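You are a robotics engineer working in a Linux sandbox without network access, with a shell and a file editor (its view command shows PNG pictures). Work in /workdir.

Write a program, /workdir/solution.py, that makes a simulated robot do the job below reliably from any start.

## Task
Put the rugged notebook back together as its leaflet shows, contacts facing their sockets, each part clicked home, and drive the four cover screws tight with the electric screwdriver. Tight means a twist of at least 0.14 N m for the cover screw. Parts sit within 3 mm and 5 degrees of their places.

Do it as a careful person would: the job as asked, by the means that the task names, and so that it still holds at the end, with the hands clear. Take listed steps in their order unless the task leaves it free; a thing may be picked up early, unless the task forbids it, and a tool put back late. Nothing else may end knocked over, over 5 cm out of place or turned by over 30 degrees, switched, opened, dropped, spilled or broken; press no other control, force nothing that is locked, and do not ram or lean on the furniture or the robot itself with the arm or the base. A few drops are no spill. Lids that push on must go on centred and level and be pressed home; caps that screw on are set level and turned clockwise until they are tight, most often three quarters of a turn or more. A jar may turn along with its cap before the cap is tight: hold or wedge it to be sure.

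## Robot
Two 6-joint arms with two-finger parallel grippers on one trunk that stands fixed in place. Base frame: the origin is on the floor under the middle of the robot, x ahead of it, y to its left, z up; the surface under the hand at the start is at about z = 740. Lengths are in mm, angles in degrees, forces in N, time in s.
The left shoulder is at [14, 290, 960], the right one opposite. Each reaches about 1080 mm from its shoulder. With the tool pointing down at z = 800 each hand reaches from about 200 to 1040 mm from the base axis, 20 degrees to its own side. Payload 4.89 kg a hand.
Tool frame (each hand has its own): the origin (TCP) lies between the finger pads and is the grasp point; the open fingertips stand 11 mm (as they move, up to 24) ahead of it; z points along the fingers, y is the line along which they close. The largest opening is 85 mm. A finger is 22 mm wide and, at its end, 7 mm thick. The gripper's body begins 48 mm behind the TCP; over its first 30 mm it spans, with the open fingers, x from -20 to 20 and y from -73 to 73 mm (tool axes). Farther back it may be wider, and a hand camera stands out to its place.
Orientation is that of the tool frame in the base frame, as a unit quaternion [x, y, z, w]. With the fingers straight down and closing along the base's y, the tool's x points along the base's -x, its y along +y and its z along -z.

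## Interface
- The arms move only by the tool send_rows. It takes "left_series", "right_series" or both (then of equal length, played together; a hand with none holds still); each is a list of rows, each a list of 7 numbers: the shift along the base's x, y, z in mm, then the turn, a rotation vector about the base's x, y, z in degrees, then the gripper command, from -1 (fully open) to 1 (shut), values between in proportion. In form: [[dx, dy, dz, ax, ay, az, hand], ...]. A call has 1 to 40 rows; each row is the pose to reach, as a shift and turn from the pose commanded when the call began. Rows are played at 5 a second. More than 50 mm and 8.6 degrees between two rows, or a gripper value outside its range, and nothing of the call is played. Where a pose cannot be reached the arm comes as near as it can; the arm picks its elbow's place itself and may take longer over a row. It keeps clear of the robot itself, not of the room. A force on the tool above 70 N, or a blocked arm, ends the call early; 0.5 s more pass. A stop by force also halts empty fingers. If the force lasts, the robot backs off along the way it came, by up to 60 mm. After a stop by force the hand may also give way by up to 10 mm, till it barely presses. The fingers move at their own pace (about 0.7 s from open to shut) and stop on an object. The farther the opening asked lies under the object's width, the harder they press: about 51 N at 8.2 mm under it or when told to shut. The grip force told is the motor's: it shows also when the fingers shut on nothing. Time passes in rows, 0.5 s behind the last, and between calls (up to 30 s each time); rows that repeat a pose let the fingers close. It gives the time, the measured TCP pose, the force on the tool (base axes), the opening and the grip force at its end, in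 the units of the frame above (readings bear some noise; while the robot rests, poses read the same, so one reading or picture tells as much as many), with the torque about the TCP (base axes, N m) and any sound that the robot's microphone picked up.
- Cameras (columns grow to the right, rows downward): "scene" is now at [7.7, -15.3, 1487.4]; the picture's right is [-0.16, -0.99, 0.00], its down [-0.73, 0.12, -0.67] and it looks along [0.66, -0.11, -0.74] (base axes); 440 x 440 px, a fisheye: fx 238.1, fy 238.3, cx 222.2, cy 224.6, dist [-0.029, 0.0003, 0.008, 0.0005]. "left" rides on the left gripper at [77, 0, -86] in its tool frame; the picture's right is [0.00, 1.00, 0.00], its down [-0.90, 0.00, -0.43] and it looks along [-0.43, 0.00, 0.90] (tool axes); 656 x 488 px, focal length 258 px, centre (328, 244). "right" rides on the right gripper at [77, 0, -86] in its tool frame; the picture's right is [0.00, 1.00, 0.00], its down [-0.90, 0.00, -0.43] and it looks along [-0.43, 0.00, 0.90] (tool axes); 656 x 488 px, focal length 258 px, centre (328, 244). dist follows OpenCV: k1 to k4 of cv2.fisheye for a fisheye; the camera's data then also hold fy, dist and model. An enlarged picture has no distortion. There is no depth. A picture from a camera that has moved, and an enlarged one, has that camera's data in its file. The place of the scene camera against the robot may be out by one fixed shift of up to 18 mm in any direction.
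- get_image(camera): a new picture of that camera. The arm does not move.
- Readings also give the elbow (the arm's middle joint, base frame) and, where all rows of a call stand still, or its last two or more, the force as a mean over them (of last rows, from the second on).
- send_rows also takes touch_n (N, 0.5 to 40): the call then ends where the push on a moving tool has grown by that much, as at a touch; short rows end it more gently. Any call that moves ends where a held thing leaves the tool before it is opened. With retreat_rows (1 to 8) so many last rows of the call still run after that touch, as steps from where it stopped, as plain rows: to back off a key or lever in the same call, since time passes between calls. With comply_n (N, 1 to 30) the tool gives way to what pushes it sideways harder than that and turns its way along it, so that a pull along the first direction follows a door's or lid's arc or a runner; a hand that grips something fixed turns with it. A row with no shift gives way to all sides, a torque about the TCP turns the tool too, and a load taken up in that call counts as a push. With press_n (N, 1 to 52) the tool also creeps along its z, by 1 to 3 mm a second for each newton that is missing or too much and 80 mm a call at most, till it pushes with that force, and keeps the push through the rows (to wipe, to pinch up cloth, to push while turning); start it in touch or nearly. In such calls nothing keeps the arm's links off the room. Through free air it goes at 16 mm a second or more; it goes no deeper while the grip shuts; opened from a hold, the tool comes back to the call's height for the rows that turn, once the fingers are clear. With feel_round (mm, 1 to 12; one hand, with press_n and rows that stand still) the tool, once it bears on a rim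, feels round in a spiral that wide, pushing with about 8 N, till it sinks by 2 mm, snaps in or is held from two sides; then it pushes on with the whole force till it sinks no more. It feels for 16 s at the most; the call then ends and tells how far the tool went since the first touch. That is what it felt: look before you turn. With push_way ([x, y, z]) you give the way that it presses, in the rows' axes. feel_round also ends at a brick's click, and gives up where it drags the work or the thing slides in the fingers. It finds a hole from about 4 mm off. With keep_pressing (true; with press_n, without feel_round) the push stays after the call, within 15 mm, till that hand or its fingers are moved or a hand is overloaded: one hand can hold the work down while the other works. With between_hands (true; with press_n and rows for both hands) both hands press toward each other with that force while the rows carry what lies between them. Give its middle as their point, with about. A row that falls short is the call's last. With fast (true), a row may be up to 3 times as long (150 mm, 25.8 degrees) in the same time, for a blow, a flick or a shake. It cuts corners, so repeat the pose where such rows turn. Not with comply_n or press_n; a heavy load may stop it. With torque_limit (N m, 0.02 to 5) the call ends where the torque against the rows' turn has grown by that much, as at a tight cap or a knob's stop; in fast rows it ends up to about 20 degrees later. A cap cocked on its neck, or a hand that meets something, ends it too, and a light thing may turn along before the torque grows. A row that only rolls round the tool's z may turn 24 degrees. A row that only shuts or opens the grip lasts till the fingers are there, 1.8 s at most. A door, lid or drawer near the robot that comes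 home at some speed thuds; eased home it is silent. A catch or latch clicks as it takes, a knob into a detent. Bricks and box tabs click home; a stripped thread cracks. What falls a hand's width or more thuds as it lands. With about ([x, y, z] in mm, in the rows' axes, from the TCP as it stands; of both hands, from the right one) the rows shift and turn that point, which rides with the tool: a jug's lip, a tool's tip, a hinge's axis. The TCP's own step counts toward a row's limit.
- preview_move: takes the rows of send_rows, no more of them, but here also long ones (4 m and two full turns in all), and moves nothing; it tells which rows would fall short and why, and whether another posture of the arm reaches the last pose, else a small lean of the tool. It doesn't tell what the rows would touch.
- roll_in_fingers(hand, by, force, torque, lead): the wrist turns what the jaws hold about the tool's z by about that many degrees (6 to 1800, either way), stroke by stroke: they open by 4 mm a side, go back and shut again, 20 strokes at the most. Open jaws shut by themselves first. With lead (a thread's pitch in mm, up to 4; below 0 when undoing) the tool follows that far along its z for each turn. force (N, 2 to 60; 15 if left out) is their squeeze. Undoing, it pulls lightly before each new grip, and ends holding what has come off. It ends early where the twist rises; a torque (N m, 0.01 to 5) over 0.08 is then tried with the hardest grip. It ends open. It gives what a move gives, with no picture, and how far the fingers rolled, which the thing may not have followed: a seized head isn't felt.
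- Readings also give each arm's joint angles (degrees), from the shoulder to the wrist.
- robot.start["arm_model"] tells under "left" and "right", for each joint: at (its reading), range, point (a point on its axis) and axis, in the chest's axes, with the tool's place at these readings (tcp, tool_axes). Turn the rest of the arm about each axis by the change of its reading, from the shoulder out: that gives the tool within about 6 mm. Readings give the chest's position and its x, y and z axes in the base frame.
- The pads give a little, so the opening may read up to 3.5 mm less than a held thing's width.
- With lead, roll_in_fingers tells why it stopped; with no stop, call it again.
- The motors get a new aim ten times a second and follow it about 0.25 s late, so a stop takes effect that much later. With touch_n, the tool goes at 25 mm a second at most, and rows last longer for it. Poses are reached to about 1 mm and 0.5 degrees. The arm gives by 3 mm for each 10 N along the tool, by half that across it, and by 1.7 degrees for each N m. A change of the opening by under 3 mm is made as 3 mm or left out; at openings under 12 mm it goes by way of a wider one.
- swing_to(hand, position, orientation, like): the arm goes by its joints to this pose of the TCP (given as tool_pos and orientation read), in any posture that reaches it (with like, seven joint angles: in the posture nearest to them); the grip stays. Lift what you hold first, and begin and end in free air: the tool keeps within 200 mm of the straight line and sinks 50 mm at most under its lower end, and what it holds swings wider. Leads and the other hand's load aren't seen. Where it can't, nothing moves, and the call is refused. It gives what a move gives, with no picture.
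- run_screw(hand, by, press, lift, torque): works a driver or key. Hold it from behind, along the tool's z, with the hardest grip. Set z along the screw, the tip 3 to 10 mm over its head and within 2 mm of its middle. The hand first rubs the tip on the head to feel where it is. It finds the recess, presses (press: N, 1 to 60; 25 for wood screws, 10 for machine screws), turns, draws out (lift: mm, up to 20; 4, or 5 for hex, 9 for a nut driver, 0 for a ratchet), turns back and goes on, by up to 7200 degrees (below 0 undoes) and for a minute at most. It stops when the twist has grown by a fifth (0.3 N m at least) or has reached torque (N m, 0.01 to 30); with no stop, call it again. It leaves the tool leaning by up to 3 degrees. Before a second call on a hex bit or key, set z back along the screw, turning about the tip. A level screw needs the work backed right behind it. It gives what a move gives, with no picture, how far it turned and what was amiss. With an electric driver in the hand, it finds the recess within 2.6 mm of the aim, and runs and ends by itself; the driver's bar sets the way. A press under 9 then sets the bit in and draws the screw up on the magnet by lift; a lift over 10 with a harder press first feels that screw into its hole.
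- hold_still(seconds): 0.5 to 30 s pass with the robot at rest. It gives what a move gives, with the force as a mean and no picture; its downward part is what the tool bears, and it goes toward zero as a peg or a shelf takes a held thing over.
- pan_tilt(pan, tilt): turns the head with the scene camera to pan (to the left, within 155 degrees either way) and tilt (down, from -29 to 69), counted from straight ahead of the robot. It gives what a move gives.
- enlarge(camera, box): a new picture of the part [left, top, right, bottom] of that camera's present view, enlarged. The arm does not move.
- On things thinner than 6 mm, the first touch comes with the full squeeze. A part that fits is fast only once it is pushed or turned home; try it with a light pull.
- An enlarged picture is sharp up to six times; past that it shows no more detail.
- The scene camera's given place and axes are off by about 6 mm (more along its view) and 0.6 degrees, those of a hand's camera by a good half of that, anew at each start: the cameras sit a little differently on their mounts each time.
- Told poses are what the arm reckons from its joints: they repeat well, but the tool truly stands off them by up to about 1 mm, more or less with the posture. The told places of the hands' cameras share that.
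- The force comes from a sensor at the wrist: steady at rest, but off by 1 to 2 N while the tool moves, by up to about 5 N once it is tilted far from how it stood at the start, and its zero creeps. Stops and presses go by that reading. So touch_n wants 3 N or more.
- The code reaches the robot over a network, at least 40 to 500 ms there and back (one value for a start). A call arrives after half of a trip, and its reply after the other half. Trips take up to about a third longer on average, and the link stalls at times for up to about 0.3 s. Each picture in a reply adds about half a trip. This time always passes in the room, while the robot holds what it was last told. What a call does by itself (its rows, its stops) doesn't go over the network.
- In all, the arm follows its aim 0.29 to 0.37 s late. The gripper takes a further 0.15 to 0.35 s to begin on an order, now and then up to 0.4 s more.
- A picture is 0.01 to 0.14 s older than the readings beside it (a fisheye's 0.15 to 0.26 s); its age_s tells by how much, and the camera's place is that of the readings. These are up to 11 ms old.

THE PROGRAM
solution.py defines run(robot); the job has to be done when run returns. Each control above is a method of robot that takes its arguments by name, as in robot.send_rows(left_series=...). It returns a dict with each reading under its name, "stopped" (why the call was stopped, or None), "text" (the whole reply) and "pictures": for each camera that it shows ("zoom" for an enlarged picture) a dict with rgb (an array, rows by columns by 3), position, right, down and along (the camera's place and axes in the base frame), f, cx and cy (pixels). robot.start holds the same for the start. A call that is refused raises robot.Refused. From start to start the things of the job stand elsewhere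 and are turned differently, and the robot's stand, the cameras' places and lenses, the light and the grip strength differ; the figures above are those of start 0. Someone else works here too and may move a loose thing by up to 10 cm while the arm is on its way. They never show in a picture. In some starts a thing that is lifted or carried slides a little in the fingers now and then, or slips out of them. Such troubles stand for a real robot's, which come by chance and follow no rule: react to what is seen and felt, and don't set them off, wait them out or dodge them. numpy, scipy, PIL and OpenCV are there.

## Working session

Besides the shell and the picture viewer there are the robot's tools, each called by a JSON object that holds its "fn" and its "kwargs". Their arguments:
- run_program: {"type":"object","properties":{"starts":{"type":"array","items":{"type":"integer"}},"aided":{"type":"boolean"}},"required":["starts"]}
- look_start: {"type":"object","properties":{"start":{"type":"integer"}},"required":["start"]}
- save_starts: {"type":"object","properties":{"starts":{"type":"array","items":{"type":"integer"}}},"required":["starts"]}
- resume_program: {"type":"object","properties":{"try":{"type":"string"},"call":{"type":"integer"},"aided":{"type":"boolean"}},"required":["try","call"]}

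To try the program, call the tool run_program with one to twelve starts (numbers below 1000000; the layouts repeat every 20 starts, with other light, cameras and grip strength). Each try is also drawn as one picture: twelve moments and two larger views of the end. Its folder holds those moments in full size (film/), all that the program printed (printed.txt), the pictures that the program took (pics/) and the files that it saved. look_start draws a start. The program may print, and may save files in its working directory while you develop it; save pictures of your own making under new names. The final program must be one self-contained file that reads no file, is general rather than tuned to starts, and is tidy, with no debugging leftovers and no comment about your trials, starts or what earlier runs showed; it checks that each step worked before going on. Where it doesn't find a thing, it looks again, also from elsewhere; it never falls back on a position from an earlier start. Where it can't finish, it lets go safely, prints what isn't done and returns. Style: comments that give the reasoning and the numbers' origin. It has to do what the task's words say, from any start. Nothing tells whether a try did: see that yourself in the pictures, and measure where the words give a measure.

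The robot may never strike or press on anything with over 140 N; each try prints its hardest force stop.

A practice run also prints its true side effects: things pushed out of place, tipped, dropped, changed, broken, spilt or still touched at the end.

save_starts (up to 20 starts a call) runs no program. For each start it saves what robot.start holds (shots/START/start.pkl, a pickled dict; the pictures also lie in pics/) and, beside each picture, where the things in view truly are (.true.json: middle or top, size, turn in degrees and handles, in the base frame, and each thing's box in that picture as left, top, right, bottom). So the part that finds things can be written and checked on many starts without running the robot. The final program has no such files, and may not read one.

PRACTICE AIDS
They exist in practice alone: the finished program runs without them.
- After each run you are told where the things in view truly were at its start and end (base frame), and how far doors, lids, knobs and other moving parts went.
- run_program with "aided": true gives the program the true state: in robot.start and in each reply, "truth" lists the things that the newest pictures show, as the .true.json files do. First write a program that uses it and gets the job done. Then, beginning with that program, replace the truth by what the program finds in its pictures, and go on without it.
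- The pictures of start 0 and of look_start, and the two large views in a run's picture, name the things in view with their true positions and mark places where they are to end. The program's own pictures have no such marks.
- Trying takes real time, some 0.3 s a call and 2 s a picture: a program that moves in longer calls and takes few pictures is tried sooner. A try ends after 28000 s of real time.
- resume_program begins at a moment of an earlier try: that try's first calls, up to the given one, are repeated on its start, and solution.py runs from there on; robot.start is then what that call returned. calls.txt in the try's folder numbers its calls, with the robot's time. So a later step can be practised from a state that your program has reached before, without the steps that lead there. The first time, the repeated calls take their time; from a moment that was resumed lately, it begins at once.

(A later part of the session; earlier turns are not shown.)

{"fn": "run_program", "kwargs": {"starts": [1,2,5,6,10,11,13,15,17,19,23,43], "aided": true}}

```text
start 1: the program ran to its end; ended at 570 s after 276 calls; force stops 0; side effects: none; picture: runs/033_start1/film.png
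truly, at the start (base frame, mm): short memory module middle [793.0, 285.0, 756.0], turned -75.0 degrees; tabbed hard disk middle [745.0, 421.0, 749.0], turned -95.0 degrees; flat battery pack middle [489.0, 392.0, 748.0], turned -83.0 degrees; modular optical drive middle [618.0, 421.0, 771.0], turned -179.0 degrees; vented base cover middle [536.0, -219.0, 747.0], turned -91.0 degrees; cover screw middle [681.0, -201.0, 752.0], turned -90.0 degrees; cover screw middle [681.0, -231.0, 752.0], turned -90.0 degrees; cover screw middle [681.0, -261.0, 752.0], turned -90.0 degrees; cover screw middle [682.0, -291.0, 752.0], turned -90.0 degrees; electric cross screwdriver middle [790.0, 90.0, 899.0], turned -79.0 degrees; blue screw stand middle [681.0, -246.0, 745.0], turned -90.0 degrees; rugged notebook middle [590.0, 80.0, 765.0], turned -90.0 degrees; electric cross screwdriver shaft middle [791.0, 90.0, 795.0], turned to 0.0 degrees (shut 0.0, open 360.0); yellow power lead middle [690.0, -505.0, 743.0]; foam rib middle [793.0, 285.0, 747.0], turned -75.0 degrees; yellow power plug middle [795.0, -445.0, 745.0], turned -90.0 degrees
truly, at the end (base frame, mm): short memory module middle [538.0, 72.0, 766.0], turned -90.0 degrees; tabbed hard disk middle [540.0, -16.0, 767.0], turned -90.0 degrees; flat battery pack middle [646.0, 14.0, 766.0], turned -90.0 degrees; modular optical drive middle [591.0, 188.0, 772.0], turned 180.0 degrees; vented base cover middle [590.0, 15.0, 784.0], turned -90.0 degrees; cover screw middle [492.0, 98.0, 776.0], turned -85.0 degrees; cover screw middle [492.0, -68.0, 776.0], turned -107.0 degrees; stick holder middle [470.0, 660.0, 747.0], turned -90.0 degrees; cooler fan middle [540.0, 605.0, 748.0], turned -90.0 degrees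; processor middle [480.0, 760.0, 755.0], turned -90.0 degrees; processor rest middle [480.0, 760.0, 746.0], turned -90.0 degrees; foam block middle [618.0, 424.0, 749.0], turned -89.0 degrees; heat sink middle [680.0, 605.0, 760.0], turned -90.0 degrees; long memory module middle [680.0, 696.0, 765.0], turned -90.0 degrees; yellow power lead middle [690.0, -505.0, 743.0]; long memory module middle [680.0, 722.0, 765.0], turned -90.0 degrees
truly, parts that move: electric cross screwdriver shaft turns from 0 (shut) to 360 (open) degrees: 0 at the start, -8754.3 to 0 on the way, -8754.3 at the end; way bar (green end pushed in: it drives in; red: o slides from -5 (shut) to 5 (open) mm: 5 at the start, 5 to 5 on the way, 5 at the end
The notebook is back together.

start 2: the program ran to its end; ended at 656 s after 283 calls; force stops 0; side effects: none; picture: runs/033_start2/film.png
truly, at the start (base frame, mm): short memory module middle [864.0, 134.0, 756.0], turned -80.0 degrees; tabbed hard disk middle [851.0, 291.0, 749.0], turned -9.0 degrees; flat battery pack middle [588.0, 168.0, 748.0], turned -86.0 degrees; modular optical drive middle [705.0, 182.0, 771.0], turned 180.0 degrees; vented base cover middle [664.0, -412.0, 747.0], turned -91.0 degrees; cover screw middle [812.0, -357.0, 752.0], turned -88.0 degrees; cover screw middle [813.0, -387.0, 752.0], turned -88.0 degrees; foam block middle [705.0, 185.0, 749.0], turned -90.0 degrees; rugged notebook middle [690.0, -120.0, 765.0], turned -90.0 degrees; cooler fan middle [640.0, 405.0, 748.0], turned -90.0 degrees; boot stick middle [570.0, 460.0, 767.0], turned -90.0 degrees; foam rib middle [864.0, 134.0, 747.0], turned -80.0 degrees; blue screw stand middle [814.0, -402.0, 745.0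], turned -88.0 degrees; stick holder middle [570.0, 460.0, 747.0], turned -90.0 degrees; electric cross screwdriver middle [874.0, -126.0, 899.0], turned -88.0 degrees; heat sink middle [780.0, 405.0, 760.0], turned -90.0 degrees
truly, at the end (base frame, mm): short memory module middle [638.0, -129.0, 766.0], turned -90.0 degrees; tabbed hard disk middle [640.0, -217.0, 767.0], turned -90.0 degrees; flat battery pack middle [746.0, -187.0, 766.0], turned -90.0 degrees; modular optical drive middle [691.0, -13.0, 772.0], turned -180.0 degrees; vented base cover middle [690.0, -186.0, 784.0], turned -90.0 degrees; cover screw middle [788.0, -103.0, 776.0], turned -91.0 degrees; cover screw middle [788.0, -269.0, 776.0], turned -88.0 degrees; cover screw middle [592.0, -103.0, 776.0], turned -105.0 degrees; cover screw middle [592.0, -269.0, 776.0], turned -89.0 degrees; boot stick middle [570.0, 460.0, 767.0], turned -90.0 degrees; processor middle [580.0, 560.0, 755.0], turned -90.0 degrees; processor rest middle [580.0, 560.0, 746.0], turned -90.0 degrees; stick holder middle [570.0, 460.0, 747.0], turned -90.0 degrees; thumb nut middle [650.0, 555.0, 755.0], turned -90.0 degrees; thumb nut middle [650.0, 500.0, 755.0], turned -90.0 degrees; cooler fan middle [640.0, 405.0, 748.0], turned -90.0 degrees
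truly, parts that move: way bar (green end pushed in: it drives in; red: o slides from -5 (shut) to 5 (open) mm: 5 at the start, 5 to 5 on the way, 5 at the end; electric cross screwdriver shaft turns from 0 (shut) to 360 (open) degrees: 0 at the start, 0 to 0 on the way, 0 at the end
The notebook is back together.

start 5: the program ran to its end; ended at 575 s after 284 calls; force stops 0; side effects: none; picture: runs/033_start5/film.png
truly, at the start (base frame, mm): short memory module middle [799.0, 294.0, 756.0], turned -104.0 degrees; tabbed hard disk middle [806.0, 483.0, 749.0], turned -121.0 degrees; flat battery pack middle [525.0, 382.0, 748.0], turned -99.0 degrees; modular optical drive middle [653.0, 370.0, 771.0], turned -177.0 degrees; vented base cover middle [564.0, -231.0, 747.0], turned 177.0 degrees; cover screw middle [896.0, -105.0, 752.0], turned -90.0 degrees; cover screw middle [896.0, -135.0, 752.0], turned -90.0 degrees; foam block middle [653.0, 372.0, 749.0], turned -87.0 degrees; foam rib middle [799.0, 294.0, 747.0], turned -104.0 degrees; rugged notebook middle [640.0, 80.0, 765.0], turned -90.0 degrees; electric cross screwdriver middle [836.0, 46.0, 899.0], turned -82.0 degrees; way bar (green end pushed in: it drives in; red: o middle [831.0, 45.0, 848.0], slid to 5.0 (shut -5.0, open 5.0); leaflet middle [982.0, 358.0, 873.0], turned -92.0 degrees; heat sink middle [730.0, 605.0, 760.0], turned -90.0 degrees; cooler fan middle [590.0, 605.0, 748.0], turned -90.0 degrees; electric cross screwdriver shaft middle [836.0, 46.0, 795.0], turned to 0.0 degrees (shut 0.0, open 360.0)
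truly, at the end (base frame, mm): short memory module middle [588.0, 70.0, 766.0], turned -90.0 degrees; tabbed hard disk middle [590.0, -18.0, 767.0], turned -90.0 degrees; flat battery pack middle [696.0, 12.0, 766.0], turned -90.0 degrees; modular optical drive middle [641.0, 186.0, 772.0], turned -180.0 degrees; vented base cover middle [640.0, 13.0, 784.0], turned -90.0 degrees; cover screw middle [542.0, -70.0, 776.0], turned -90.0 degrees; cover screw middle [738.0, -69.0, 776.0], turned -90.0 degrees; cover screw middle [738.0, 97.0, 776.0], turned -94.0 degrees; stick holder middle [520.0, 660.0, 747.0], turned -90.0 degrees; cooler fan middle [590.0, 605.0, 748.0], turned -90.0 degrees; thumb nut middle [600.0, 700.0, 755.0], turned -90.0 degrees; processor middle [530.0, 760.0, 755.0], turned -90.0 degrees; processor rest middle [530.0, 760.0, 746.0], turned -90.0 degrees; foam block middle [653.0, 372.0, 749.0], turned -87.0 degrees; heat sink middle [730.0, 605.0, 760.0], turned -90.0 degrees; long memory module middle [730.0, 696.0, 765.0], turned -90.0 degrees
truly, parts that move: way bar (green end pushed in: it drives in; red: o slides from -5 (shut) to 5 (open) mm: 5 at the start, 5 to 5 on the way, 5 at the end; electric cross screwdriver shaft turns from 0 (shut) to 360 (open) degrees: 0 at the start, -8738 to 0 on the way, -8738 at the end
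solution.py:261: RuntimeWarning: divide by zero encountered in divide
  strength / (strength + 0.3) * np.exp(-(offsets / span[:, None]) ** 2), 0)
The notebook is back together.

start 6: the program ran to its end; ended at 458 s after 277 calls; force stops 0; side effects: none; picture: runs/033_start6/film.png
truly, at the start (base frame, mm): short memory module middle [820.0, 262.0, 756.0], turned -106.0 degrees; tabbed hard disk middle [794.0, 425.0, 749.0], turned 123.0 degrees; flat battery pack middle [536.0, 352.0, 748.0], turned -97.0 degrees; modular optical drive middle [655.0, 332.0, 771.0], turned 180.0 degrees; vented base cover middle [616.0, -271.0, 747.0], turned -179.0 degrees; cover screw middle [807.0, -201.0, 752.0], turned -84.0 degrees; cover screw middle [810.0, -231.0, 752.0], turned -84.0 degrees; cover screw middle [813.0, -260.0, 752.0], turned -84.0 degrees; cover screw middle [816.0, -290.0, 752.0], turned -84.0 degrees; foam rib middle [820.0, 262.0, 747.0], turned -106.0 degrees; blue screw stand middle [811.0, -245.0, 745.0], turned -84.0 degrees; electric cross screwdriver middle [838.0, -81.0, 899.0], turned -117.0 degrees; way bar (green end pushed in: it drives in; red: o middle [834.0, -79.0, 848.0], slid to 5.0 (shut -5.0, open 5.0); leaflet middle [993.0, 244.0, 873.0], turned -92.0 degrees; heat sink middle [730.0, 555.0, 760.0], turned -90.0 degrees; electric cross screwdriver shaft middle [839.0, -82.0, 795.0], turned to 0.0 degrees (shut 0.0, open 360.0)
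truly, at the end (base frame, mm): short memory module middle [588.0, 22.0, 766.0], turned -90.0 degrees; tabbed hard disk middle [590.0, -66.0, 767.0], turned -90.0 degrees; flat battery pack middle [696.0, -36.0, 766.0], turned -90.0 degrees; modular optical drive middle [641.0, 138.0, 772.0], turned -180.0 degrees; vented base cover middle [640.0, -35.0, 784.0], turned -90.0 degrees; cover screw middle [542.0, -118.0, 780.0], turned -75.0 degrees; cover screw middle [738.0, -117.0, 780.0], turned -80.0 degrees; boot stick middle [520.0, 610.0, 767.0], turned -90.0 degrees; stick holder middle [520.0, 610.0, 747.0], turned -90.0 degrees; cooler fan middle [590.0, 555.0, 748.0], turned -90.0 degrees; processor middle [530.0, 710.0, 755.0], turned -90.0 degrees; thumb nut middle [600.0, 650.0, 755.0], turned -90.0 degrees; processor rest middle [530.0, 710.0, 746.0], turned -90.0 degrees; heat sink middle [730.0, 555.0, 760.0], turned -90.0 degrees; long memory module middle [730.0, 646.0, 765.0], turned -90.0 degrees; long memory module middle [730.0, 672.0, 765.0], turned -90.0 degrees
truly, parts that move: way bar (green end pushed in: it drives in; red: o slides from -5 (shut) to 5 (open) mm: 5 at the start, 5 to 5 on the way, 5 at the end; electric cross screwdriver shaft turns from 0 (shut) to 360 (open) degrees: 0 at the start, 0 to 0 on the way, 0 at the end
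Trouble in setting screw 4 in its hole: the screw does not stand in its hole.
Trouble in setting screw 4 in its hole: there is no screw on the stand.
Trouble in setting screw 4 in its hole: there is no screw on the stand.
Trouble in setting screw 4 in its hole: there is no screw on the stand.
Trouble in setting screw 4 in its hole: there is no screw on the stand.
Trouble in setting screw 4 in its hole: there is no screw on the stand.
Trouble in setting screw 4 in its hole: there is no screw on the stand.
Trouble in setting screw 4 in its hole: there is no screw on the stand.
Not done: setting screw 4 in its hole; driving the screws and putting the screwdriver back.

start 10: the program ran to its end; ended at 696 s after 343 calls; force stops 0; side effects: none; picture: runs/033_start10/film.png
truly, at the start (base frame, mm): short memory module middle [742.0, 193.0, 756.0], turned -58.0 degrees; tabbed hard disk middle [714.0, 447.0, 749.0], turned -176.0 degrees; flat battery pack middle [419.0, 370.0, 748.0], turned -93.0 degrees; modular optical drive middle [552.0, 319.0, 771.0], turned 165.0 degrees; vented base cover middle [520.0, -297.0, 747.0], turned -88.0 degrees; cover screw middle [707.0, -128.0, 752.0], turned -96.0 degrees; cover screw middle [704.0, -158.0, 752.0], turned -96.0 degrees; cover screw middle [701.0, -188.0, 752.0], turned -96.0 degrees; cover screw middle [698.0, -218.0, 752.0], turned -96.0 degrees; foam block middle [553.0, 321.0, 749.0], turned -105.0 degrees; electric cross screwdriver middle [740.0, -23.0, 899.0], turned -82.0 degrees; way bar (green end pushed in: it drives in; red: o middle [735.0, -24.0, 848.0], slid to 5.0 (shut -5.0, open 5.0); blue screw stand middle [702.0, -173.0, 745.0], turned -96.0 degrees; foam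 rib middle [742.0, 193.0, 747.0], turned -58.0 degrees; electric cross screwdriver shaft middle [741.0, -23.0, 795.0], turned to 0.0 degrees (shut 0.0, open 360.0); rugged notebook middle [540.0, 30.0, 765.0], turned -90.0 degrees
truly, at the end (base frame, mm): short memory module middle [488.0, 22.0, 766.0], turned -90.0 degrees; tabbed hard disk middle [490.0, -66.0, 767.0], turned -90.0 degrees; flat battery pack middle [596.0, -36.0, 766.0], turned -90.0 degrees; modular optical drive middle [541.0, 137.0, 772.0], turned 180.0 degrees; vented base cover middle [540.0, -35.0, 784.0], turned -90.0 degrees; cover screw middle [638.0, 48.0, 780.0], turned 172.0 degrees; cover screw middle [638.0, -118.0, 780.0], turned -101.0 degrees; cover screw middle [651.0, -197.0, 743.0], turned 109.0 degrees; cover screw middle [698.0, -217.0, 752.0], turned -95.0 degrees; boot stick middle [420.0, 610.0, 767.0], turned -90.0 degrees; stick holder middle [420.0, 610.0, 747.0], turned -90.0 degrees; cooler fan middle [490.0, 555.0, 748.0], turned -90.0 degrees; thumb nut middle [500.0, 650.0, 755.0], turned -90.0 degrees; processor middle [430.0, 710.0, 755.0], turned -90.0 degrees; thumb nut middle [500.0, 705.0, 755.0], turned -90.0 degrees; processor rest middle [430.0, 710.0, 746.0], turned -90.0 degrees
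truly, parts that move: way bar (green end pushed in: it drives in; red: o slides from -5 (shut) to 5 (open) mm: 5 at the start, 5 to 5 on the way, 5 at the end; electric cross screwdriver shaft turns from 0 (shut) to 360 (open) degrees: 0 at the start, 0 to 0 on the way, 0 at the end
Trouble in fitting the battery: the battery slipped out of the fingers.
Trouble in setting screw 2 in its hole: the screw does not stand in its hole.
Trouble in setting screw 2 in its hole: the screw's hole does not show.
Trouble in setting screw 2 in its hole: the screw's hole does not show.
Trouble in setting screw 2 in its hole: the screw's hole does not show.
Trouble in setting screw 2 in its hole: the screw slipped out of the fingers.
Trouble in setting screw 2 in its hole: the screw's hole does not show.
Trouble in setting screw 2 in its hole: the screw's hole does not show.
Trouble in setting screw 2 in its hole: the screw's hole does not show.
Not done: setting screw 2 in its hole; setting screw 3 in its hole; setting screw 4 in its hole; driving the screws and putting the screwdriver back.

start 11: the program ran to its end; ended at 588 s after 333 calls; force stops 0; side effects: lap tools power was pushed out of place; picture: runs/033_start11/film.png
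truly, at the start (base frame, mm): short memory module middle [716.0, 63.0, 756.0], turned -93.0 degrees; tabbed hard disk middle [682.0, 297.0, 749.0], turned -85.0 degrees; flat battery pack middle [430.0, 268.0, 748.0], turned -82.0 degrees; modular optical drive middle [555.0, 272.0, 771.0], turned -175.0 degrees; vented base cover middle [518.0, -396.0, 747.0], turned -92.0 degrees; cover screw middle [695.0, -209.0, 752.0], turned -75.0 degrees; cover screw middle [702.0, -238.0, 752.0], turned -75.0 degrees; cover screw middle [710.0, -267.0, 752.0], turned -75.0 degrees; cover screw middle [718.0, -296.0, 752.0], turned -75.0 degrees; electric cross screwdriver middle [734.0, -78.0, 899.0], turned -87.0 degrees; blue screw stand middle [706.0, -253.0, 745.0], turned -75.0 degrees; way bar (green end pushed in: it drives in; red: o middle [729.0, -78.0, 848.0], slid to 5.0 (shut -5.0, open 5.0); rugged notebook middle [540.0, -70.0, 765.0], turned -90.0 degrees; yellow power plug middle [745.0, -595.0, 745.0], turned -90.0 degrees; electric cross screwdriver shaft middle [735.0, -78.0, 795.0], turned to 0.0 degrees (shut 0.0, open 360.0); foam rib middle [716.0, 63.0, 747.0], turned -93.0 degrees
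truly, at the end (base frame, mm): short memory module middle [716.0, 65.0, 759.0], turned 88.0 degrees; tabbed hard disk middle [682.0, 297.0, 749.0], turned -85.0 degrees; flat battery pack middle [430.0, 268.0, 748.0], turned -82.0 degrees; modular optical drive middle [555.0, 272.0, 771.0], turned -175.0 degrees; vented base cover middle [518.0, -396.0, 747.0], turned -92.0 degrees; cover screw middle [710.0, -267.0, 752.0], turned -75.0 degrees; cover screw middle [718.0, -296.0, 752.0], turned -75.0 degrees; boot stick middle [420.0, 510.0, 767.0], turned -90.0 degrees; processor middle [430.0, 610.0, 755.0], turned -90.0 degrees; thumb nut middle [500.0, 550.0, 755.0], turned -90.0 degrees; stick holder middle [420.0, 510.0, 747.0], turned -90.0 degrees; processor rest middle [430.0, 610.0, 746.0], turned -90.0 degrees; cooler fan middle [490.0, 455.0, 748.0], turned -90.0 degrees; long memory module middle [630.0, 572.0, 765.0], turned -90.0 degrees; long memory module middle [630.0, 546.0, 765.0], turned -90.0 degrees; long memory module middle [630.0, 598.0, 765.0], turned -90.0 degrees
truly, parts that move: way bar (green end pushed in: it drives in; red: o slides from -5 (shut) to 5 (open) mm: 5 at the start, 5 to 5 on the way, 5 at the end; electric cross screwdriver shaft turns from 0 (shut) to 360 (open) degrees: 0 at the start, -26063.4 to 0 on the way, -26063.4 at the end
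Trouble in fitting the memory module: the fingers did not close on the memory module.
Trouble in fitting the memory module: the fingers did not close on the memory module.
Trouble in fitting the memory module: the fingers did not close on the memory module.
Trouble in fitting the memory module: the fingers did not close on the memory module.
Trouble in fitting the memory module: the fingers did not close on the memory module.
Trouble in fitting the memory module: the memory module is nowhere to be seen.
solution.py:261: RuntimeWarning: divide by zero encountered in divide
  strength / (strength + 0.3) * np.exp(-(offsets / span[:, None]) ** 2), 0)
Trouble in fitting the memory module: the memory module is nowhere to be seen.
Trouble in fitting the memory module: the memory module is nowhere to be seen.
Not done: fitting the memory module; fitting the hard disk; fitting the battery; fitting the optical drive; fitting the base cover; setting screw 1 in its hole; setting screw 2 in its hole; setting screw 3 in its hole; setting screw 4 in its hole; driving the screws and putting the screwdriver back.

start 13: the program ran to its end; ended at 589 s after 277 calls; force stops 0; side effects: none; picture: runs/033_start13/film.png
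truly, at the start (base frame, mm): short memory module middle [792.0, 99.0, 756.0], turned -70.0 degrees; tabbed hard disk middle [784.0, 276.0, 749.0], turned 74.0 degrees; flat battery pack middle [478.0, 222.0, 748.0], turned -79.0 degrees; modular optical drive middle [618.0, 229.0, 771.0], turned -180.0 degrees; vented base cover middle [542.0, -389.0, 747.0], turned -86.0 degrees; cover screw middle [747.0, -327.0, 752.0], turned -87.0 degrees; cover screw middle [749.0, -357.0, 752.0], turned -87.0 degrees; cover screw middle [750.0, -387.0, 752.0], turned -87.0 degrees; cover screw middle [752.0, -417.0, 752.0], turned -87.0 degrees; electric cross screwdriver middle [799.0, -165.0, 899.0], turned -72.0 degrees; blue screw stand middle [749.0, -372.0, 745.0], turned -87.0 degrees; way bar (green end pushed in: it drives in; red: o middle [794.0, -167.0, 848.0], slid to 5.0 (shut -5.0, open 5.0); rugged notebook middle [590.0, -70.0, 765.0], turned -90.0 degrees; electric cross screwdriver shaft middle [800.0, -165.0, 795.0], turned to 0.0 degrees (shut 0.0, open 360.0); tool block middle [800.0, -165.0, 775.0], turned -72.0 degrees; foam rib middle [792.0, 99.0, 747.0], turned -70.0 degrees
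truly, at the end (base frame, mm): short memory module middle [537.0, -78.0, 766.0], turned -90.0 degrees; tabbed hard disk middle [539.0, -166.0, 767.0], turned -90.0 degrees; flat battery pack middle [645.0, -136.0, 766.0], turned -90.0 degrees; modular optical drive middle [591.0, 38.0, 772.0], turned 180.0 degrees; vented base cover middle [589.0, -135.0, 784.0], turned -90.0 degrees; cover screw middle [688.0, -52.0, 776.0], turned -87.0 degrees; cover screw middle [687.0, -218.0, 776.0], turned -86.0 degrees; cover screw middle [491.0, -218.0, 776.0], turned -87.0 degrees; cover screw middle [492.0, -52.0, 776.0], turned -89.0 degrees; boot stick middle [470.0, 510.0, 767.0], turned -90.0 degrees; processor middle [480.0, 610.0, 755.0], turned -90.0 degrees; stick holder middle [470.0, 510.0, 747.0], turned -90.0 degrees; processor rest middle [480.0, 610.0, 746.0], turned -90.0 degrees; thumb nut middle [550.0, 550.0, 755.0], turned -90.0 degrees; cooler fan middle [540.0, 455.0, 748.0], turned -90.0 degrees; long memory module middle [680.0, 572.0, 765.0], turned -90.0 degrees
truly, parts that move: way bar (green end pushed in: it drives in; red: o slides from -5 (shut) to 5 (open) mm: 5 at the start, 5 to 5 on the way, 5 at the end; electric cross screwdriver shaft turns from 0 (shut) to 360 (open) degrees: 0 at the start, -8644.2 to 0 on the way, -8644.2 at the end
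The notebook is back together.

start 15: the program ran to its end; ended at 660 s after 304 calls; force stops 0; side effects: none; picture: runs/033_start15/film.png
truly, at the start (base frame, mm): short memory module middle [698.0, 218.0, 756.0], turned -96.0 degrees; tabbed hard disk middle [691.0, 352.0, 749.0], turned -116.0 degrees; flat battery pack middle [444.0, 255.0, 748.0], turned -92.0 degrees; modular optical drive middle [555.0, 282.0, 771.0], turned 180.0 degrees; vented base cover middle [505.0, -321.0, 747.0], turned -94.0 degrees; cover screw middle [729.0, -206.0, 752.0], turned -94.0 degrees; cover screw middle [727.0, -236.0, 752.0], turned -94.0 degrees; cover screw middle [725.0, -266.0, 752.0], turned -94.0 degrees; cover screw middle [722.0, -296.0, 752.0], turned -94.0 degrees; electric cross screwdriver middle [713.0, 7.0, 899.0], turned -91.0 degrees; way bar (green end pushed in: it drives in; red: o middle [709.0, 7.0, 848.0], slid to 5.0 (shut -5.0, open 5.0); foam rib middle [698.0, 218.0, 747.0], turned -96.0 degrees; electric cross screwdriver shaft middle [714.0, 7.0, 795.0], turned to 0.0 degrees (shut 0.0, open 360.0); leaflet middle [877.0, 167.0, 873.0], turned -92.0 degrees; foam block middle [555.0, 285.0, 749.0], turned -90.0 degrees; tool block middle [715.0, 7.0, 775.0], turned -91.0 degrees
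truly, at the end (base frame, mm): short memory module middle [488.0, -28.0, 766.0], turned -90.0 degrees; tabbed hard disk middle [490.0, -116.0, 767.0], turned -90.0 degrees; flat battery pack middle [596.0, -86.0, 766.0], turned -90.0 degrees; modular optical drive middle [541.0, 88.0, 772.0], turned 180.0 degrees; vented base cover middle [540.0, -85.0, 784.0], turned -90.0 degrees; cover screw middle [442.0, -168.0, 776.0], turned -95.0 degrees; cover screw middle [442.0, -2.0, 776.0], turned -112.0 degrees; cover screw middle [638.0, -168.0, 776.0], turned -113.0 degrees; cover screw middle [638.0, -2.0, 776.0], turned -95.0 degrees; boot stick middle [420.0, 560.0, 767.0], turned -90.0 degrees; thumb nut middle [500.0, 600.0, 755.0], turned -90.0 degrees; stick holder middle [420.0, 560.0, 747.0], turned -90.0 degrees; processor middle [430.0, 660.0, 755.0], turned -90.0 degrees; cooler fan middle [490.0, 505.0, 748.0], turned -90.0 degrees; processor rest middle [430.0, 660.0, 746.0], turned -90.0 degrees; long memory module middle [630.0, 596.0, 765.0], turned -90.0 degrees
truly, parts that move: way bar (green end pushed in: it drives in; red: o slides from -5 (shut) to 5 (open) mm: 5 at the start, 5 to 5 on the way, 5 at the end; electric cross screwdriver shaft turns from 0 (shut) to 360 (open) degrees: 0 at the start, -9012.9 to 0 on the way, -9012.9 at the end
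Trouble in driving the screws and putting the screwdriver back: the arm does not get where it is sent.
The notebook is back together.

start 17: the program ran to its end; ended at 573 s after 272 calls; force stops 0; side effects: none; picture: runs/033_start17/film.png
truly, at the start (base frame, mm): short memory module middle [773.0, 136.0, 756.0], turned -102.0 degrees; tabbed hard disk middle [762.0, 331.0, 749.0], turned -95.0 degrees; flat battery pack middle [460.0, 241.0, 748.0], turned -97.0 degrees; modular optical drive middle [616.0, 222.0, 771.0], turned 178.0 degrees; vented base cover middle [541.0, -387.0, 747.0], turned -88.0 degrees; cover screw middle [695.0, -283.0, 752.0], turned -77.0 degrees; cover screw middle [702.0, -312.0, 752.0], turned -77.0 degrees; cover screw middle [709.0, -341.0, 752.0], turned -77.0 degrees; cover screw middle [715.0, -371.0, 752.0], turned -77.0 degrees; rugged notebook middle [590.0, -70.0, 765.0], turned -90.0 degrees; foam rib middle [773.0, 136.0, 747.0], turned -102.0 degrees; blue screw stand middle [705.0, -327.0, 745.0], turned -77.0 degrees; electric cross screwdriver middle [798.0, -174.0, 899.0], turned -79.0 degrees; way bar (green end pushed in: it drives in; red: o middle [794.0, -175.0, 848.0], slid to 5.0 (shut -5.0, open 5.0); electric cross screwdriver shaft middle [799.0, -174.0, 795.0], turned to 0.0 degrees (shut 0.0, open 360.0); leaflet middle [963.0, 191.0, 873.0], turned -91.0 degrees
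truly, at the end (base frame, mm): short memory module middle [538.0, -78.0, 766.0], turned -90.0 degrees; tabbed hard disk middle [540.0, -166.0, 767.0], turned -90.0 degrees; flat battery pack middle [646.0, -136.0, 766.0], turned -90.0 degrees; modular optical drive middle [591.0, 38.0, 772.0], turned -180.0 degrees; vented base cover middle [590.0, -135.0, 784.0], turned -90.0 degrees; cover screw middle [492.0, -218.0, 776.0], turned -93.0 degrees; cover screw middle [492.0, -52.0, 776.0], turned -76.0 degrees; cover screw middle [688.0, -218.0, 776.0], turned -94.0 degrees; cover screw middle [688.0, -52.0, 776.0], turned -93.0 degrees; boot stick middle [470.0, 510.0, 767.0], turned -90.0 degrees; processor middle [480.0, 610.0, 755.0], turned -90.0 degrees; stick holder middle [470.0, 510.0, 747.0], turned -90.0 degrees; processor rest middle [480.0, 610.0, 746.0], turned -90.0 degrees; cooler fan middle [540.0, 455.0, 748.0], turned -90.0 degrees; long memory module middle [680.0, 546.0, 765.0], turned -90.0 degrees; long memory module middle [680.0, 572.0, 765.0], turned -90.0 degrees
truly, parts that move: way bar (green end pushed in: it drives in; red: o slides from -5 (shut) to 5 (open) mm: 5 at the start, 5 to 5 on the way, 5 at the end; electric cross screwdriver shaft turns from 0 (shut) to 360 (open) degrees: 0 at the start, -8830.5 to 0 on the way, -8830.5 at the end
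The notebook is back together.

start 19: the program ran to its end; ended at 565 s after 281 calls; force stops 0; side effects: none; picture: runs/033_start19/film.png
truly, at the start (base frame, mm): short memory module middle [782.0, 160.0, 756.0], turned -82.0 degrees; tabbed hard disk middle [805.0, 258.0, 749.0], turned -175.0 degrees; flat battery pack middle [532.0, 290.0, 748.0], turned -88.0 degrees; modular optical drive middle [650.0, 238.0, 771.0], turned 174.0 degrees; vented base cover middle [586.0, -382.0, 747.0], turned -101.0 degrees; foam block middle [650.0, 241.0, 749.0], turned -96.0 degrees; rugged notebook middle [640.0, -70.0, 765.0], turned -90.0 degrees; electric cross screwdriver middle [875.0, -161.0, 899.0], turned -82.0 degrees; foam rib middle [782.0, 160.0, 747.0], turned -82.0 degrees; way bar (green end pushed in: it drives in; red: o middle [870.0, -162.0, 848.0], slid to 5.0 (shut -5.0, open 5.0); electric cross screwdriver shaft middle [876.0, -161.0, 795.0], turned to 0.0 degrees (shut 0.0, open 360.0); cooler fan middle [590.0, 455.0, 748.0], turned -90.0 degrees; tool block middle [876.0, -161.0, 775.0], turned -82.0 degrees; blue screw stand middle [877.0, -296.0, 745.0], turned -62.0 degrees; boot stick middle [520.0, 510.0, 767.0], turned -90.0 degrees
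truly, at the end (base frame, mm): short memory module middle [588.0, -78.0, 766.0], turned -90.0 degrees; tabbed hard disk middle [590.0, -166.0, 767.0], turned -90.0 degrees; flat battery pack middle [696.0, -136.0, 766.0], turned -90.0 degrees; modular optical drive middle [641.0, 38.0, 772.0], turned 180.0 degrees; vented base cover middle [640.0, -135.0, 784.0], turned -90.0 degrees; cover screw middle [542.0, -218.0, 776.0], turned -78.0 degrees; boot stick middle [520.0, 510.0, 767.0], turned -90.0 degrees; processor middle [530.0, 610.0, 755.0], turned -90.0 degrees; stick holder middle [520.0, 510.0, 747.0], turned -90.0 degrees; processor rest middle [530.0, 610.0, 746.0], turned -90.0 degrees; thumb nut middle [600.0, 550.0, 755.0], turned -90.0 degrees; thumb nut middle [600.0, 605.0, 755.0], turned -90.0 degrees; cooler fan middle [590.0, 455.0, 748.0], turned -90.0 degrees; long memory module middle [730.0, 572.0, 765.0], turned -90.0 degrees; long memory module middle [730.0, 546.0, 765.0], turned -90.0 degrees; long memory module middle [730.0, 598.0, 765.0], turned -90.0 degrees
truly, parts that move: way bar (green end pushed in: it drives in; red: o slides from -5 (shut) to 5 (open) mm: 5 at the start, 5 to 5 on the way, 5 at the end; electric cross screwdriver shaft turns from 0 (shut) to 360 (open) degrees: 0 at the start, -8815.7 to 0 on the way, -8815.7 at the end
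The notebook is back together.

start 23: the program ran to its end; ended at 592 s after 296 calls; force stops 0; side effects: none; picture: runs/033_start23/film.png
truly, at the start (base frame, mm): short memory module middle [691.0, 83.0, 756.0], turned -108.0 degrees; tabbed hard disk middle [667.0, 307.0, 749.0], turned -165.0 degrees; flat battery pack middle [371.0, 268.0, 748.0], turned 63.0 degrees; modular optical drive middle [505.0, 232.0, 771.0], turned 180.0 degrees; vented base cover middle [448.0, -401.0, 747.0], turned -13.0 degrees; cover screw middle [716.0, -270.0, 752.0], turned -124.0 degrees; cover screw middle [699.0, -295.0, 752.0], turned -124.0 degrees; cover screw middle [682.0, -320.0, 752.0], turned -124.0 degrees; cover screw middle [665.0, -345.0, 752.0], turned -124.0 degrees; electric cross screwdriver middle [682.0, -81.0, 899.0], turned -94.0 degrees; way bar (green end pushed in: it drives in; red: o middle [677.0, -81.0, 848.0], slid to 5.0 (shut -5.0, open 5.0); yellow power plug middle [695.0, -595.0, 745.0], turned -90.0 degrees; electric cross screwdriver shaft middle [682.0, -81.0, 795.0], turned to 0.0 degrees (shut 0.0, open 360.0); rugged notebook middle [490.0, -70.0, 765.0], turned -90.0 degrees; foam rib middle [691.0, 83.0, 747.0], turned -108.0 degrees; yellow power lead middle [590.0, -655.0, 743.0]
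truly, at the end (base frame, mm): short memory module middle [438.0, -79.0, 766.0], turned -90.0 degrees; tabbed hard disk middle [440.0, -167.0, 767.0], turned -90.0 degrees; flat battery pack middle [546.0, -137.0, 766.0], turned -90.0 degrees; modular optical drive middle [491.0, 37.0, 772.0], turned 180.0 degrees; vented base cover middle [490.0, -136.0, 784.0], turned -90.0 degrees; cover screw middle [392.0, -219.0, 776.0], turned -127.0 degrees; cover screw middle [392.0, -53.0, 776.0], turned -128.0 degrees; cover screw middle [588.0, -219.0, 776.0], turned -128.0 degrees; cover screw middle [588.0, -53.0, 776.0], turned -126.0 degrees; boot stick middle [370.0, 510.0, 767.0], turned -90.0 degrees; processor middle [380.0, 610.0, 755.0], turned -90.0 degrees; processor rest middle [380.0, 610.0, 746.0], turned -90.0 degrees; stick holder middle [370.0, 510.0, 747.0], turned -90.0 degrees; long memory module middle [580.0, 572.0, 765.0], turned -90.0 degrees; long memory module middle [580.0, 546.0, 765.0], turned -90.0 degrees; cooler fan middle [440.0, 455.0, 748.0], turned -90.0 degrees
truly, parts that move: way bar (green end pushed in: it drives in; red: o slides from -5 (shut) to 5 (open) mm: 5 at the start, 5 to 5 on the way, 5 at the end; electric cross screwdriver shaft turns from 0 (shut) to 360 (open) degrees: 0 at the start, -11946.2 to 0 on the way, -11946.2 at the end
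Trouble in fitting the hard disk: the hard disk no longer lies where it was seen.
The notebook is back together.

start 43: the program ran to its end; ended at 551 s after 278 calls; force stops 0; side effects: none; picture: runs/033_start43/film.png
truly, at the start (base frame, mm): short memory module middle [691.0, 83.0, 756.0], turned -108.0 degrees; tabbed hard disk middle [667.0, 307.0, 749.0], turned -165.0 degrees; flat battery pack middle [371.0, 268.0, 748.0], turned 63.0 degrees; modular optical drive middle [505.0, 232.0, 771.0], turned -180.0 degrees; vented base cover middle [448.0, -401.0, 747.0], turned -13.0 degrees; cover screw middle [716.0, -270.0, 752.0], turned -124.0 degrees; cover screw middle [699.0, -295.0, 752.0], turned -124.0 degrees; cover screw middle [682.0, -320.0, 752.0], turned -124.0 degrees; cover screw middle [665.0, -345.0, 752.0], turned -124.0 degrees; electric cross screwdriver middle [682.0, -81.0, 899.0], turned -94.0 degrees; way bar (green end pushed in: it drives in; red: o middle [677.0, -81.0, 848.0], slid to 5.0 (shut -5.0, open 5.0); foam rib middle [691.0, 83.0, 747.0], turned -108.0 degrees; rugged notebook middle [490.0, -70.0, 765.0], turned -90.0 degrees; electric cross screwdriver shaft middle [682.0, -81.0, 795.0], turned to 0.0 degrees (shut 0.0, open 360.0); tool block middle [683.0, -81.0, 775.0], turned -94.0 degrees; leaflet middle [864.0, 163.0, 873.0], turned -89.0 degrees
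truly, at the end (base frame, mm): short memory module middle [438.0, -78.0, 766.0], turned -90.0 degrees; tabbed hard disk middle [440.0, -165.0, 767.0], turned -90.0 degrees; flat battery pack middle [546.0, -135.0, 766.0], turned -90.0 degrees; modular optical drive middle [491.0, 38.0, 772.0], turned -180.0 degrees; vented base cover middle [490.0, -134.0, 784.0], turned -90.0 degrees; cover screw middle [392.0, -52.0, 776.0], turned -124.0 degrees; cover screw middle [392.0, -218.0, 776.0], turned -116.0 degrees; cover screw middle [588.0, -217.0, 776.0], turned -129.0 degrees; cover screw middle [588.0, -51.0, 776.0], turned -122.0 degrees; boot stick middle [370.0, 510.0, 767.0], turned -90.0 degrees; processor middle [380.0, 610.0, 755.0], turned -90.0 degrees; stick holder middle [370.0, 510.0, 747.0], turned -90.0 degrees; processor rest middle [380.0, 610.0, 746.0], turned -90.0 degrees; cooler fan middle [440.0, 455.0, 748.0], turned -90.0 degrees; long memory module middle [580.0, 572.0, 765.0], turned -90.0 degrees; long memory module middle [580.0, 546.0, 765.0], turned -90.0 degrees
truly, parts that move: way bar (green end pushed in: it drives in; red: o slides from -5 (shut) to 5 (open) mm: 5 at the start, 5 to 5 on the way, 5 at the end; electric cross screwdriver shaft turns from 0 (shut) to 360 (open) degrees: 0 at the start, -8853.6 to 0 on the way, -8853.6 at the end
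The notebook is back together.
```

```bash
cd /workdir; python3 dev/st.py 033 | cut -c1-700; awk '/===== 1/,/Trouble/' runs/033_start11/log.txt | head -24 | sed 's/ disk\[.*//' | cut -c1-200; grep -B12 "does not get" runs/033_start15/log.txt | sed 's/ module.*//' | cut -c1-200
```

```text
1 END t 570 38/52/38/25/38 
2 END t 655 52/52/38/25/38 
5 END t 574 52/38/12/38/38 5#164:nb moved | 8#220:feel_round z803.8
6 END t 458 38/38/38/38/38 5#167:nb moved | 9#241:the screw does not stand in its hole. | 9#246:there is no screw on the stand. | 9#251:there is no screw on the stand. | 9#256:there is no screw on the stand. | 9#261:there is no screw on the stand. | 9#266:there is no screw on the stand. | 9#271:there is no screw on the stand. | 9#276:there is no screw on the stand. | 9#277:setting screw 4 in its hole; driving the screws and putting 
10 END t 695 52/25/25/38/38 2#73:grip s0.88 [-0.8, -0.3, -3.2, -0.4, -0.9, -0.1] | 3#94:the battery slipped out of the fingers. | 3#111:grip s0.88 [0.0, -0.7, -6.3, 0.4, -0.5, 0.1] | 5#179:nb moved | 6#197:feel_round z803.7 | 7#219:the screw does not stand in its hole. | 7#234:the screw's hole does not show. | 7#255:the screw's hole does not show. | 7#276:the screw's hole does not show. | 7#278:the screw slipped out of the fingers. | 7#294:the screw's hole does not show. | 7#315:the screw's hole does not show. | 7#336:the screw's hole does not show. | 7#343:setting screw 2 in its hole; setting screw 3 in its hole; se
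11 END t 587  1#49:the fingers did not close on the memory module. | 1#64:the fingers did not close on the memory module. | 1#79:the fingers did not close on the memory module. | 1#94:the fingers did not close on the memory module. | 1#109:the fingers did not close on the memory module. | 1#185:the memory module is nowhere to be seen. | 1#257:the memory module is nowhere to be seen. | 1#332:the memory module is nowhere to be seen. | 1#333:fitting the memory module; fitting the hard disk; fitting th
13 END t 588 52/38/38/10/38 
15 END t 660 38/25/38/38/38 2#72:grip s0.89 [-0.4, -0.1, -4.8, 0.1, -0.2, -0.0] | 3#94:grip s0.93 [0.8, -0.2, -5.1, 0.0, -0.4, -0.2] | 7#198:feel_round z804.0 | 10#271:grip s0.93 [0.6, 0.4, -3.2, -0.0, -0.1, -0.3] | 10#274:the arm does not get where it is sent.
17 END t 572 52/38/38/38/38 
19 END t 565 52/25/38/25/38 8#222:feel_round z803.9
23 END t 592 38/52/38/38/25 2#67:the hard disk no longer lies where it was seen. | 3#110:grip s0.72 [3.0, 0.2, -9.2, 0.1, 0.2, 0.1] | 10#281:grip s0.94 [-0.3, 0.2, -3.8, -0.2, 0.2, -0.1] | 10#291:feel_round z943.6
43 END t 551 38/38/38/10/38 
===== 1 fitting the memory module call 37
    search memory module -> Fit(717.6 62.4 754.1 -0.0 -0.4 -3.6 s0.93 v1.00) 0.3s
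    seen_in_survey memory module -> ([717.6 62.4 754.1 -0.0 -0.4 -3.6]) 2.4s
#38 t68 r r14  [429.5 -559.9 1049.9 -0.0 0.1 0.1] F [-0.1, 0.5, 0.0] w 85.2  
#39 t72 l r14  [739.2 62.0 874.1 -0.1 0.1 -0.0] F [-0.6, 0.4, -0.3] w 85.2  
#40 t72 enlarge left [203, 91, 455, 278] module[716, 63, 756]y-93t0
    search memory module -> Fit(716.3 63.9 754.1 0.0 -0.0 -3.1 s1.00 v1.00) 0.1s
    settle_pose memory module -> Fit(716.3 63.9 754.1 0.0 -0.0 -3.1 s1.00 v1.00) 0.0s
    locate memory module@716.3 63.9 754.1 0.0 -0.0 -3.1 ->  2.6s
    choose -> (right,[0.0 0.0 19.7 0.0 0.0 0.0]) 0.0s
#41 t76 l r14  [429.9 559.7 1049.7 -0.2 0.0 0.0] F [0.1, 0.0, -0.1] w 85.2  
#42 t81 r r15  [584.7 63.8 832.5 -0.1 0.1 -3.3] F [-0.1, 0.2, -0.3] w 44.5  
#43 t82 r r3  [716.3 62.9 832.4 -0.1 0.2 -3.2] F [0.1, 0.7, -0.5] w 44.5  
#44 t84 r r2  [716.5 62.9 819.1 -0.1 0.1 -3.3] F [-0.3, 0.5, 0.1] w 44.5  
#45 t84 enlarge right [258, 190, 419, 310] module[716, 63, 756]y-93t0
    settle_pose memory module@716.3 63.9 754.1 0.0 -0.0 -3.1 -> Fit(716.3 63.5 754.5 0.0 0.0 -3.4 s0.91 v1.00) 0.0s
      fit pick Fit(716.5 63.4 754.4 0.0 0.1 -3.3 s1.00 v1.00) d 0.2 -0.1 -0.0 0.0 0.1 0.1
#46 t85 r r2  [716.3 63.2 789.3 -0.1 0.1 -3.3] F [0.0, 0.4, 0.0] w 44.5  
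#47 t88 r r10 {'touch_n': 4.0} [718.3 64.4 781.7 0.3 -0.6 -3.2] F [-0.3, -0.1, -0.1] w 44.5  ['the right forearm leant on something, up to 33 N', 'hardest press of base, trunk or arm so far: 31 N']
#48 t90 r r4  [717.9 64.7 782.0 0.3 -0.8 -3.1] F [-0.5, 0.2, 0.0] w 0.0  ['the right forearm leant on something, up to 36 N', 'hardest press of base, trunk or arm so far: 35 N']
#49 t92 r r4  [718.3 64.7 781.5 0.3 -0.5 -3.4] F [-0.3, 0.4, -0.4] w 44.0  ['the right forearm leant on something, up to 35 N', 'hardest press of base, trunk or arm so far: 35 N']
!!!!! Trouble in fitting the memory module: the fingers did not close on the memory module.
===== 1 fitting the memory module call 52
#53 t101 r r11  [429.8 -559.7 1049.7 0.2 -0.2 -0.1] F [-0.1, 0.5, -0.3] w 85.2  ['hardest press of base, trunk or arm so far: 35 N']
#265 t564 l r4  [442.8 -168.8 987.5 0.0 -0.2 0.1] F [-0.9, 0.6, -2.7] w 42.0  
#266 t591 l run_screw {'by': 7200, 'press': 12, 'lift': 4} [440.9 -166.8 975.9 -0.6 -0.7 1.9] F [-0.1, 1.0, -4.8] w 42.0 the twist has grown ['heard: click', 'turned: 0.0']
#267 t592 l r2  [441.2 -166.9 1021.8 -0.7 -0.7 1.7] F [-0.5, 0.9, -3.1] w 42.0  
#268 t596 l r13  [648.2 103.1 1019.8 0.1 -0.3 0.2] F [-0.7, 0.1, -2.8] w 42.0  
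#269 t596 enlarge left [118, 137, 360, 317]
    search tool block@708.3 13.9 740.0 0.0 0.0 -162.6 -> Fit(707.7 12.7 739.6 -0.0 -0.0 169.5 s0.38 v1.00) 0.1s
#270 t598 l r5  [707.4 13.1 1019.7 0.2 -0.3 17.0] F [-0.8, 0.3, -2.5] w 42.0  
#271 t598 enlarge left [154, 191, 496, 445]
    true_grip left screwdriver -> [0.3 0.9 -22.8 0.0 0.2 -180.0] s0.93 d 0.6 0.4 -3.2 -0.0 -0.1 -0.3
#272 t600 l r2  [706.7 13.5 1023.7 0.2 -0.3 17.5] F [-0.2, 0.8, -3.4] w 42.0  
#273 t602 l r2  [710.0 11.7 1022.8 0.1 0.1 17.5] F [-0.2, 1.0, -2.7] w 42.0  
#274 t603 l r2  [706.9 14.9 1023.8 -0.4 -0.4 17.5] F [-0.4, 0.5, -3.1] w 42.0  
!!!!! Trouble in driving the screws and putting the screwdriver back: the arm does not get where it is sent.
```

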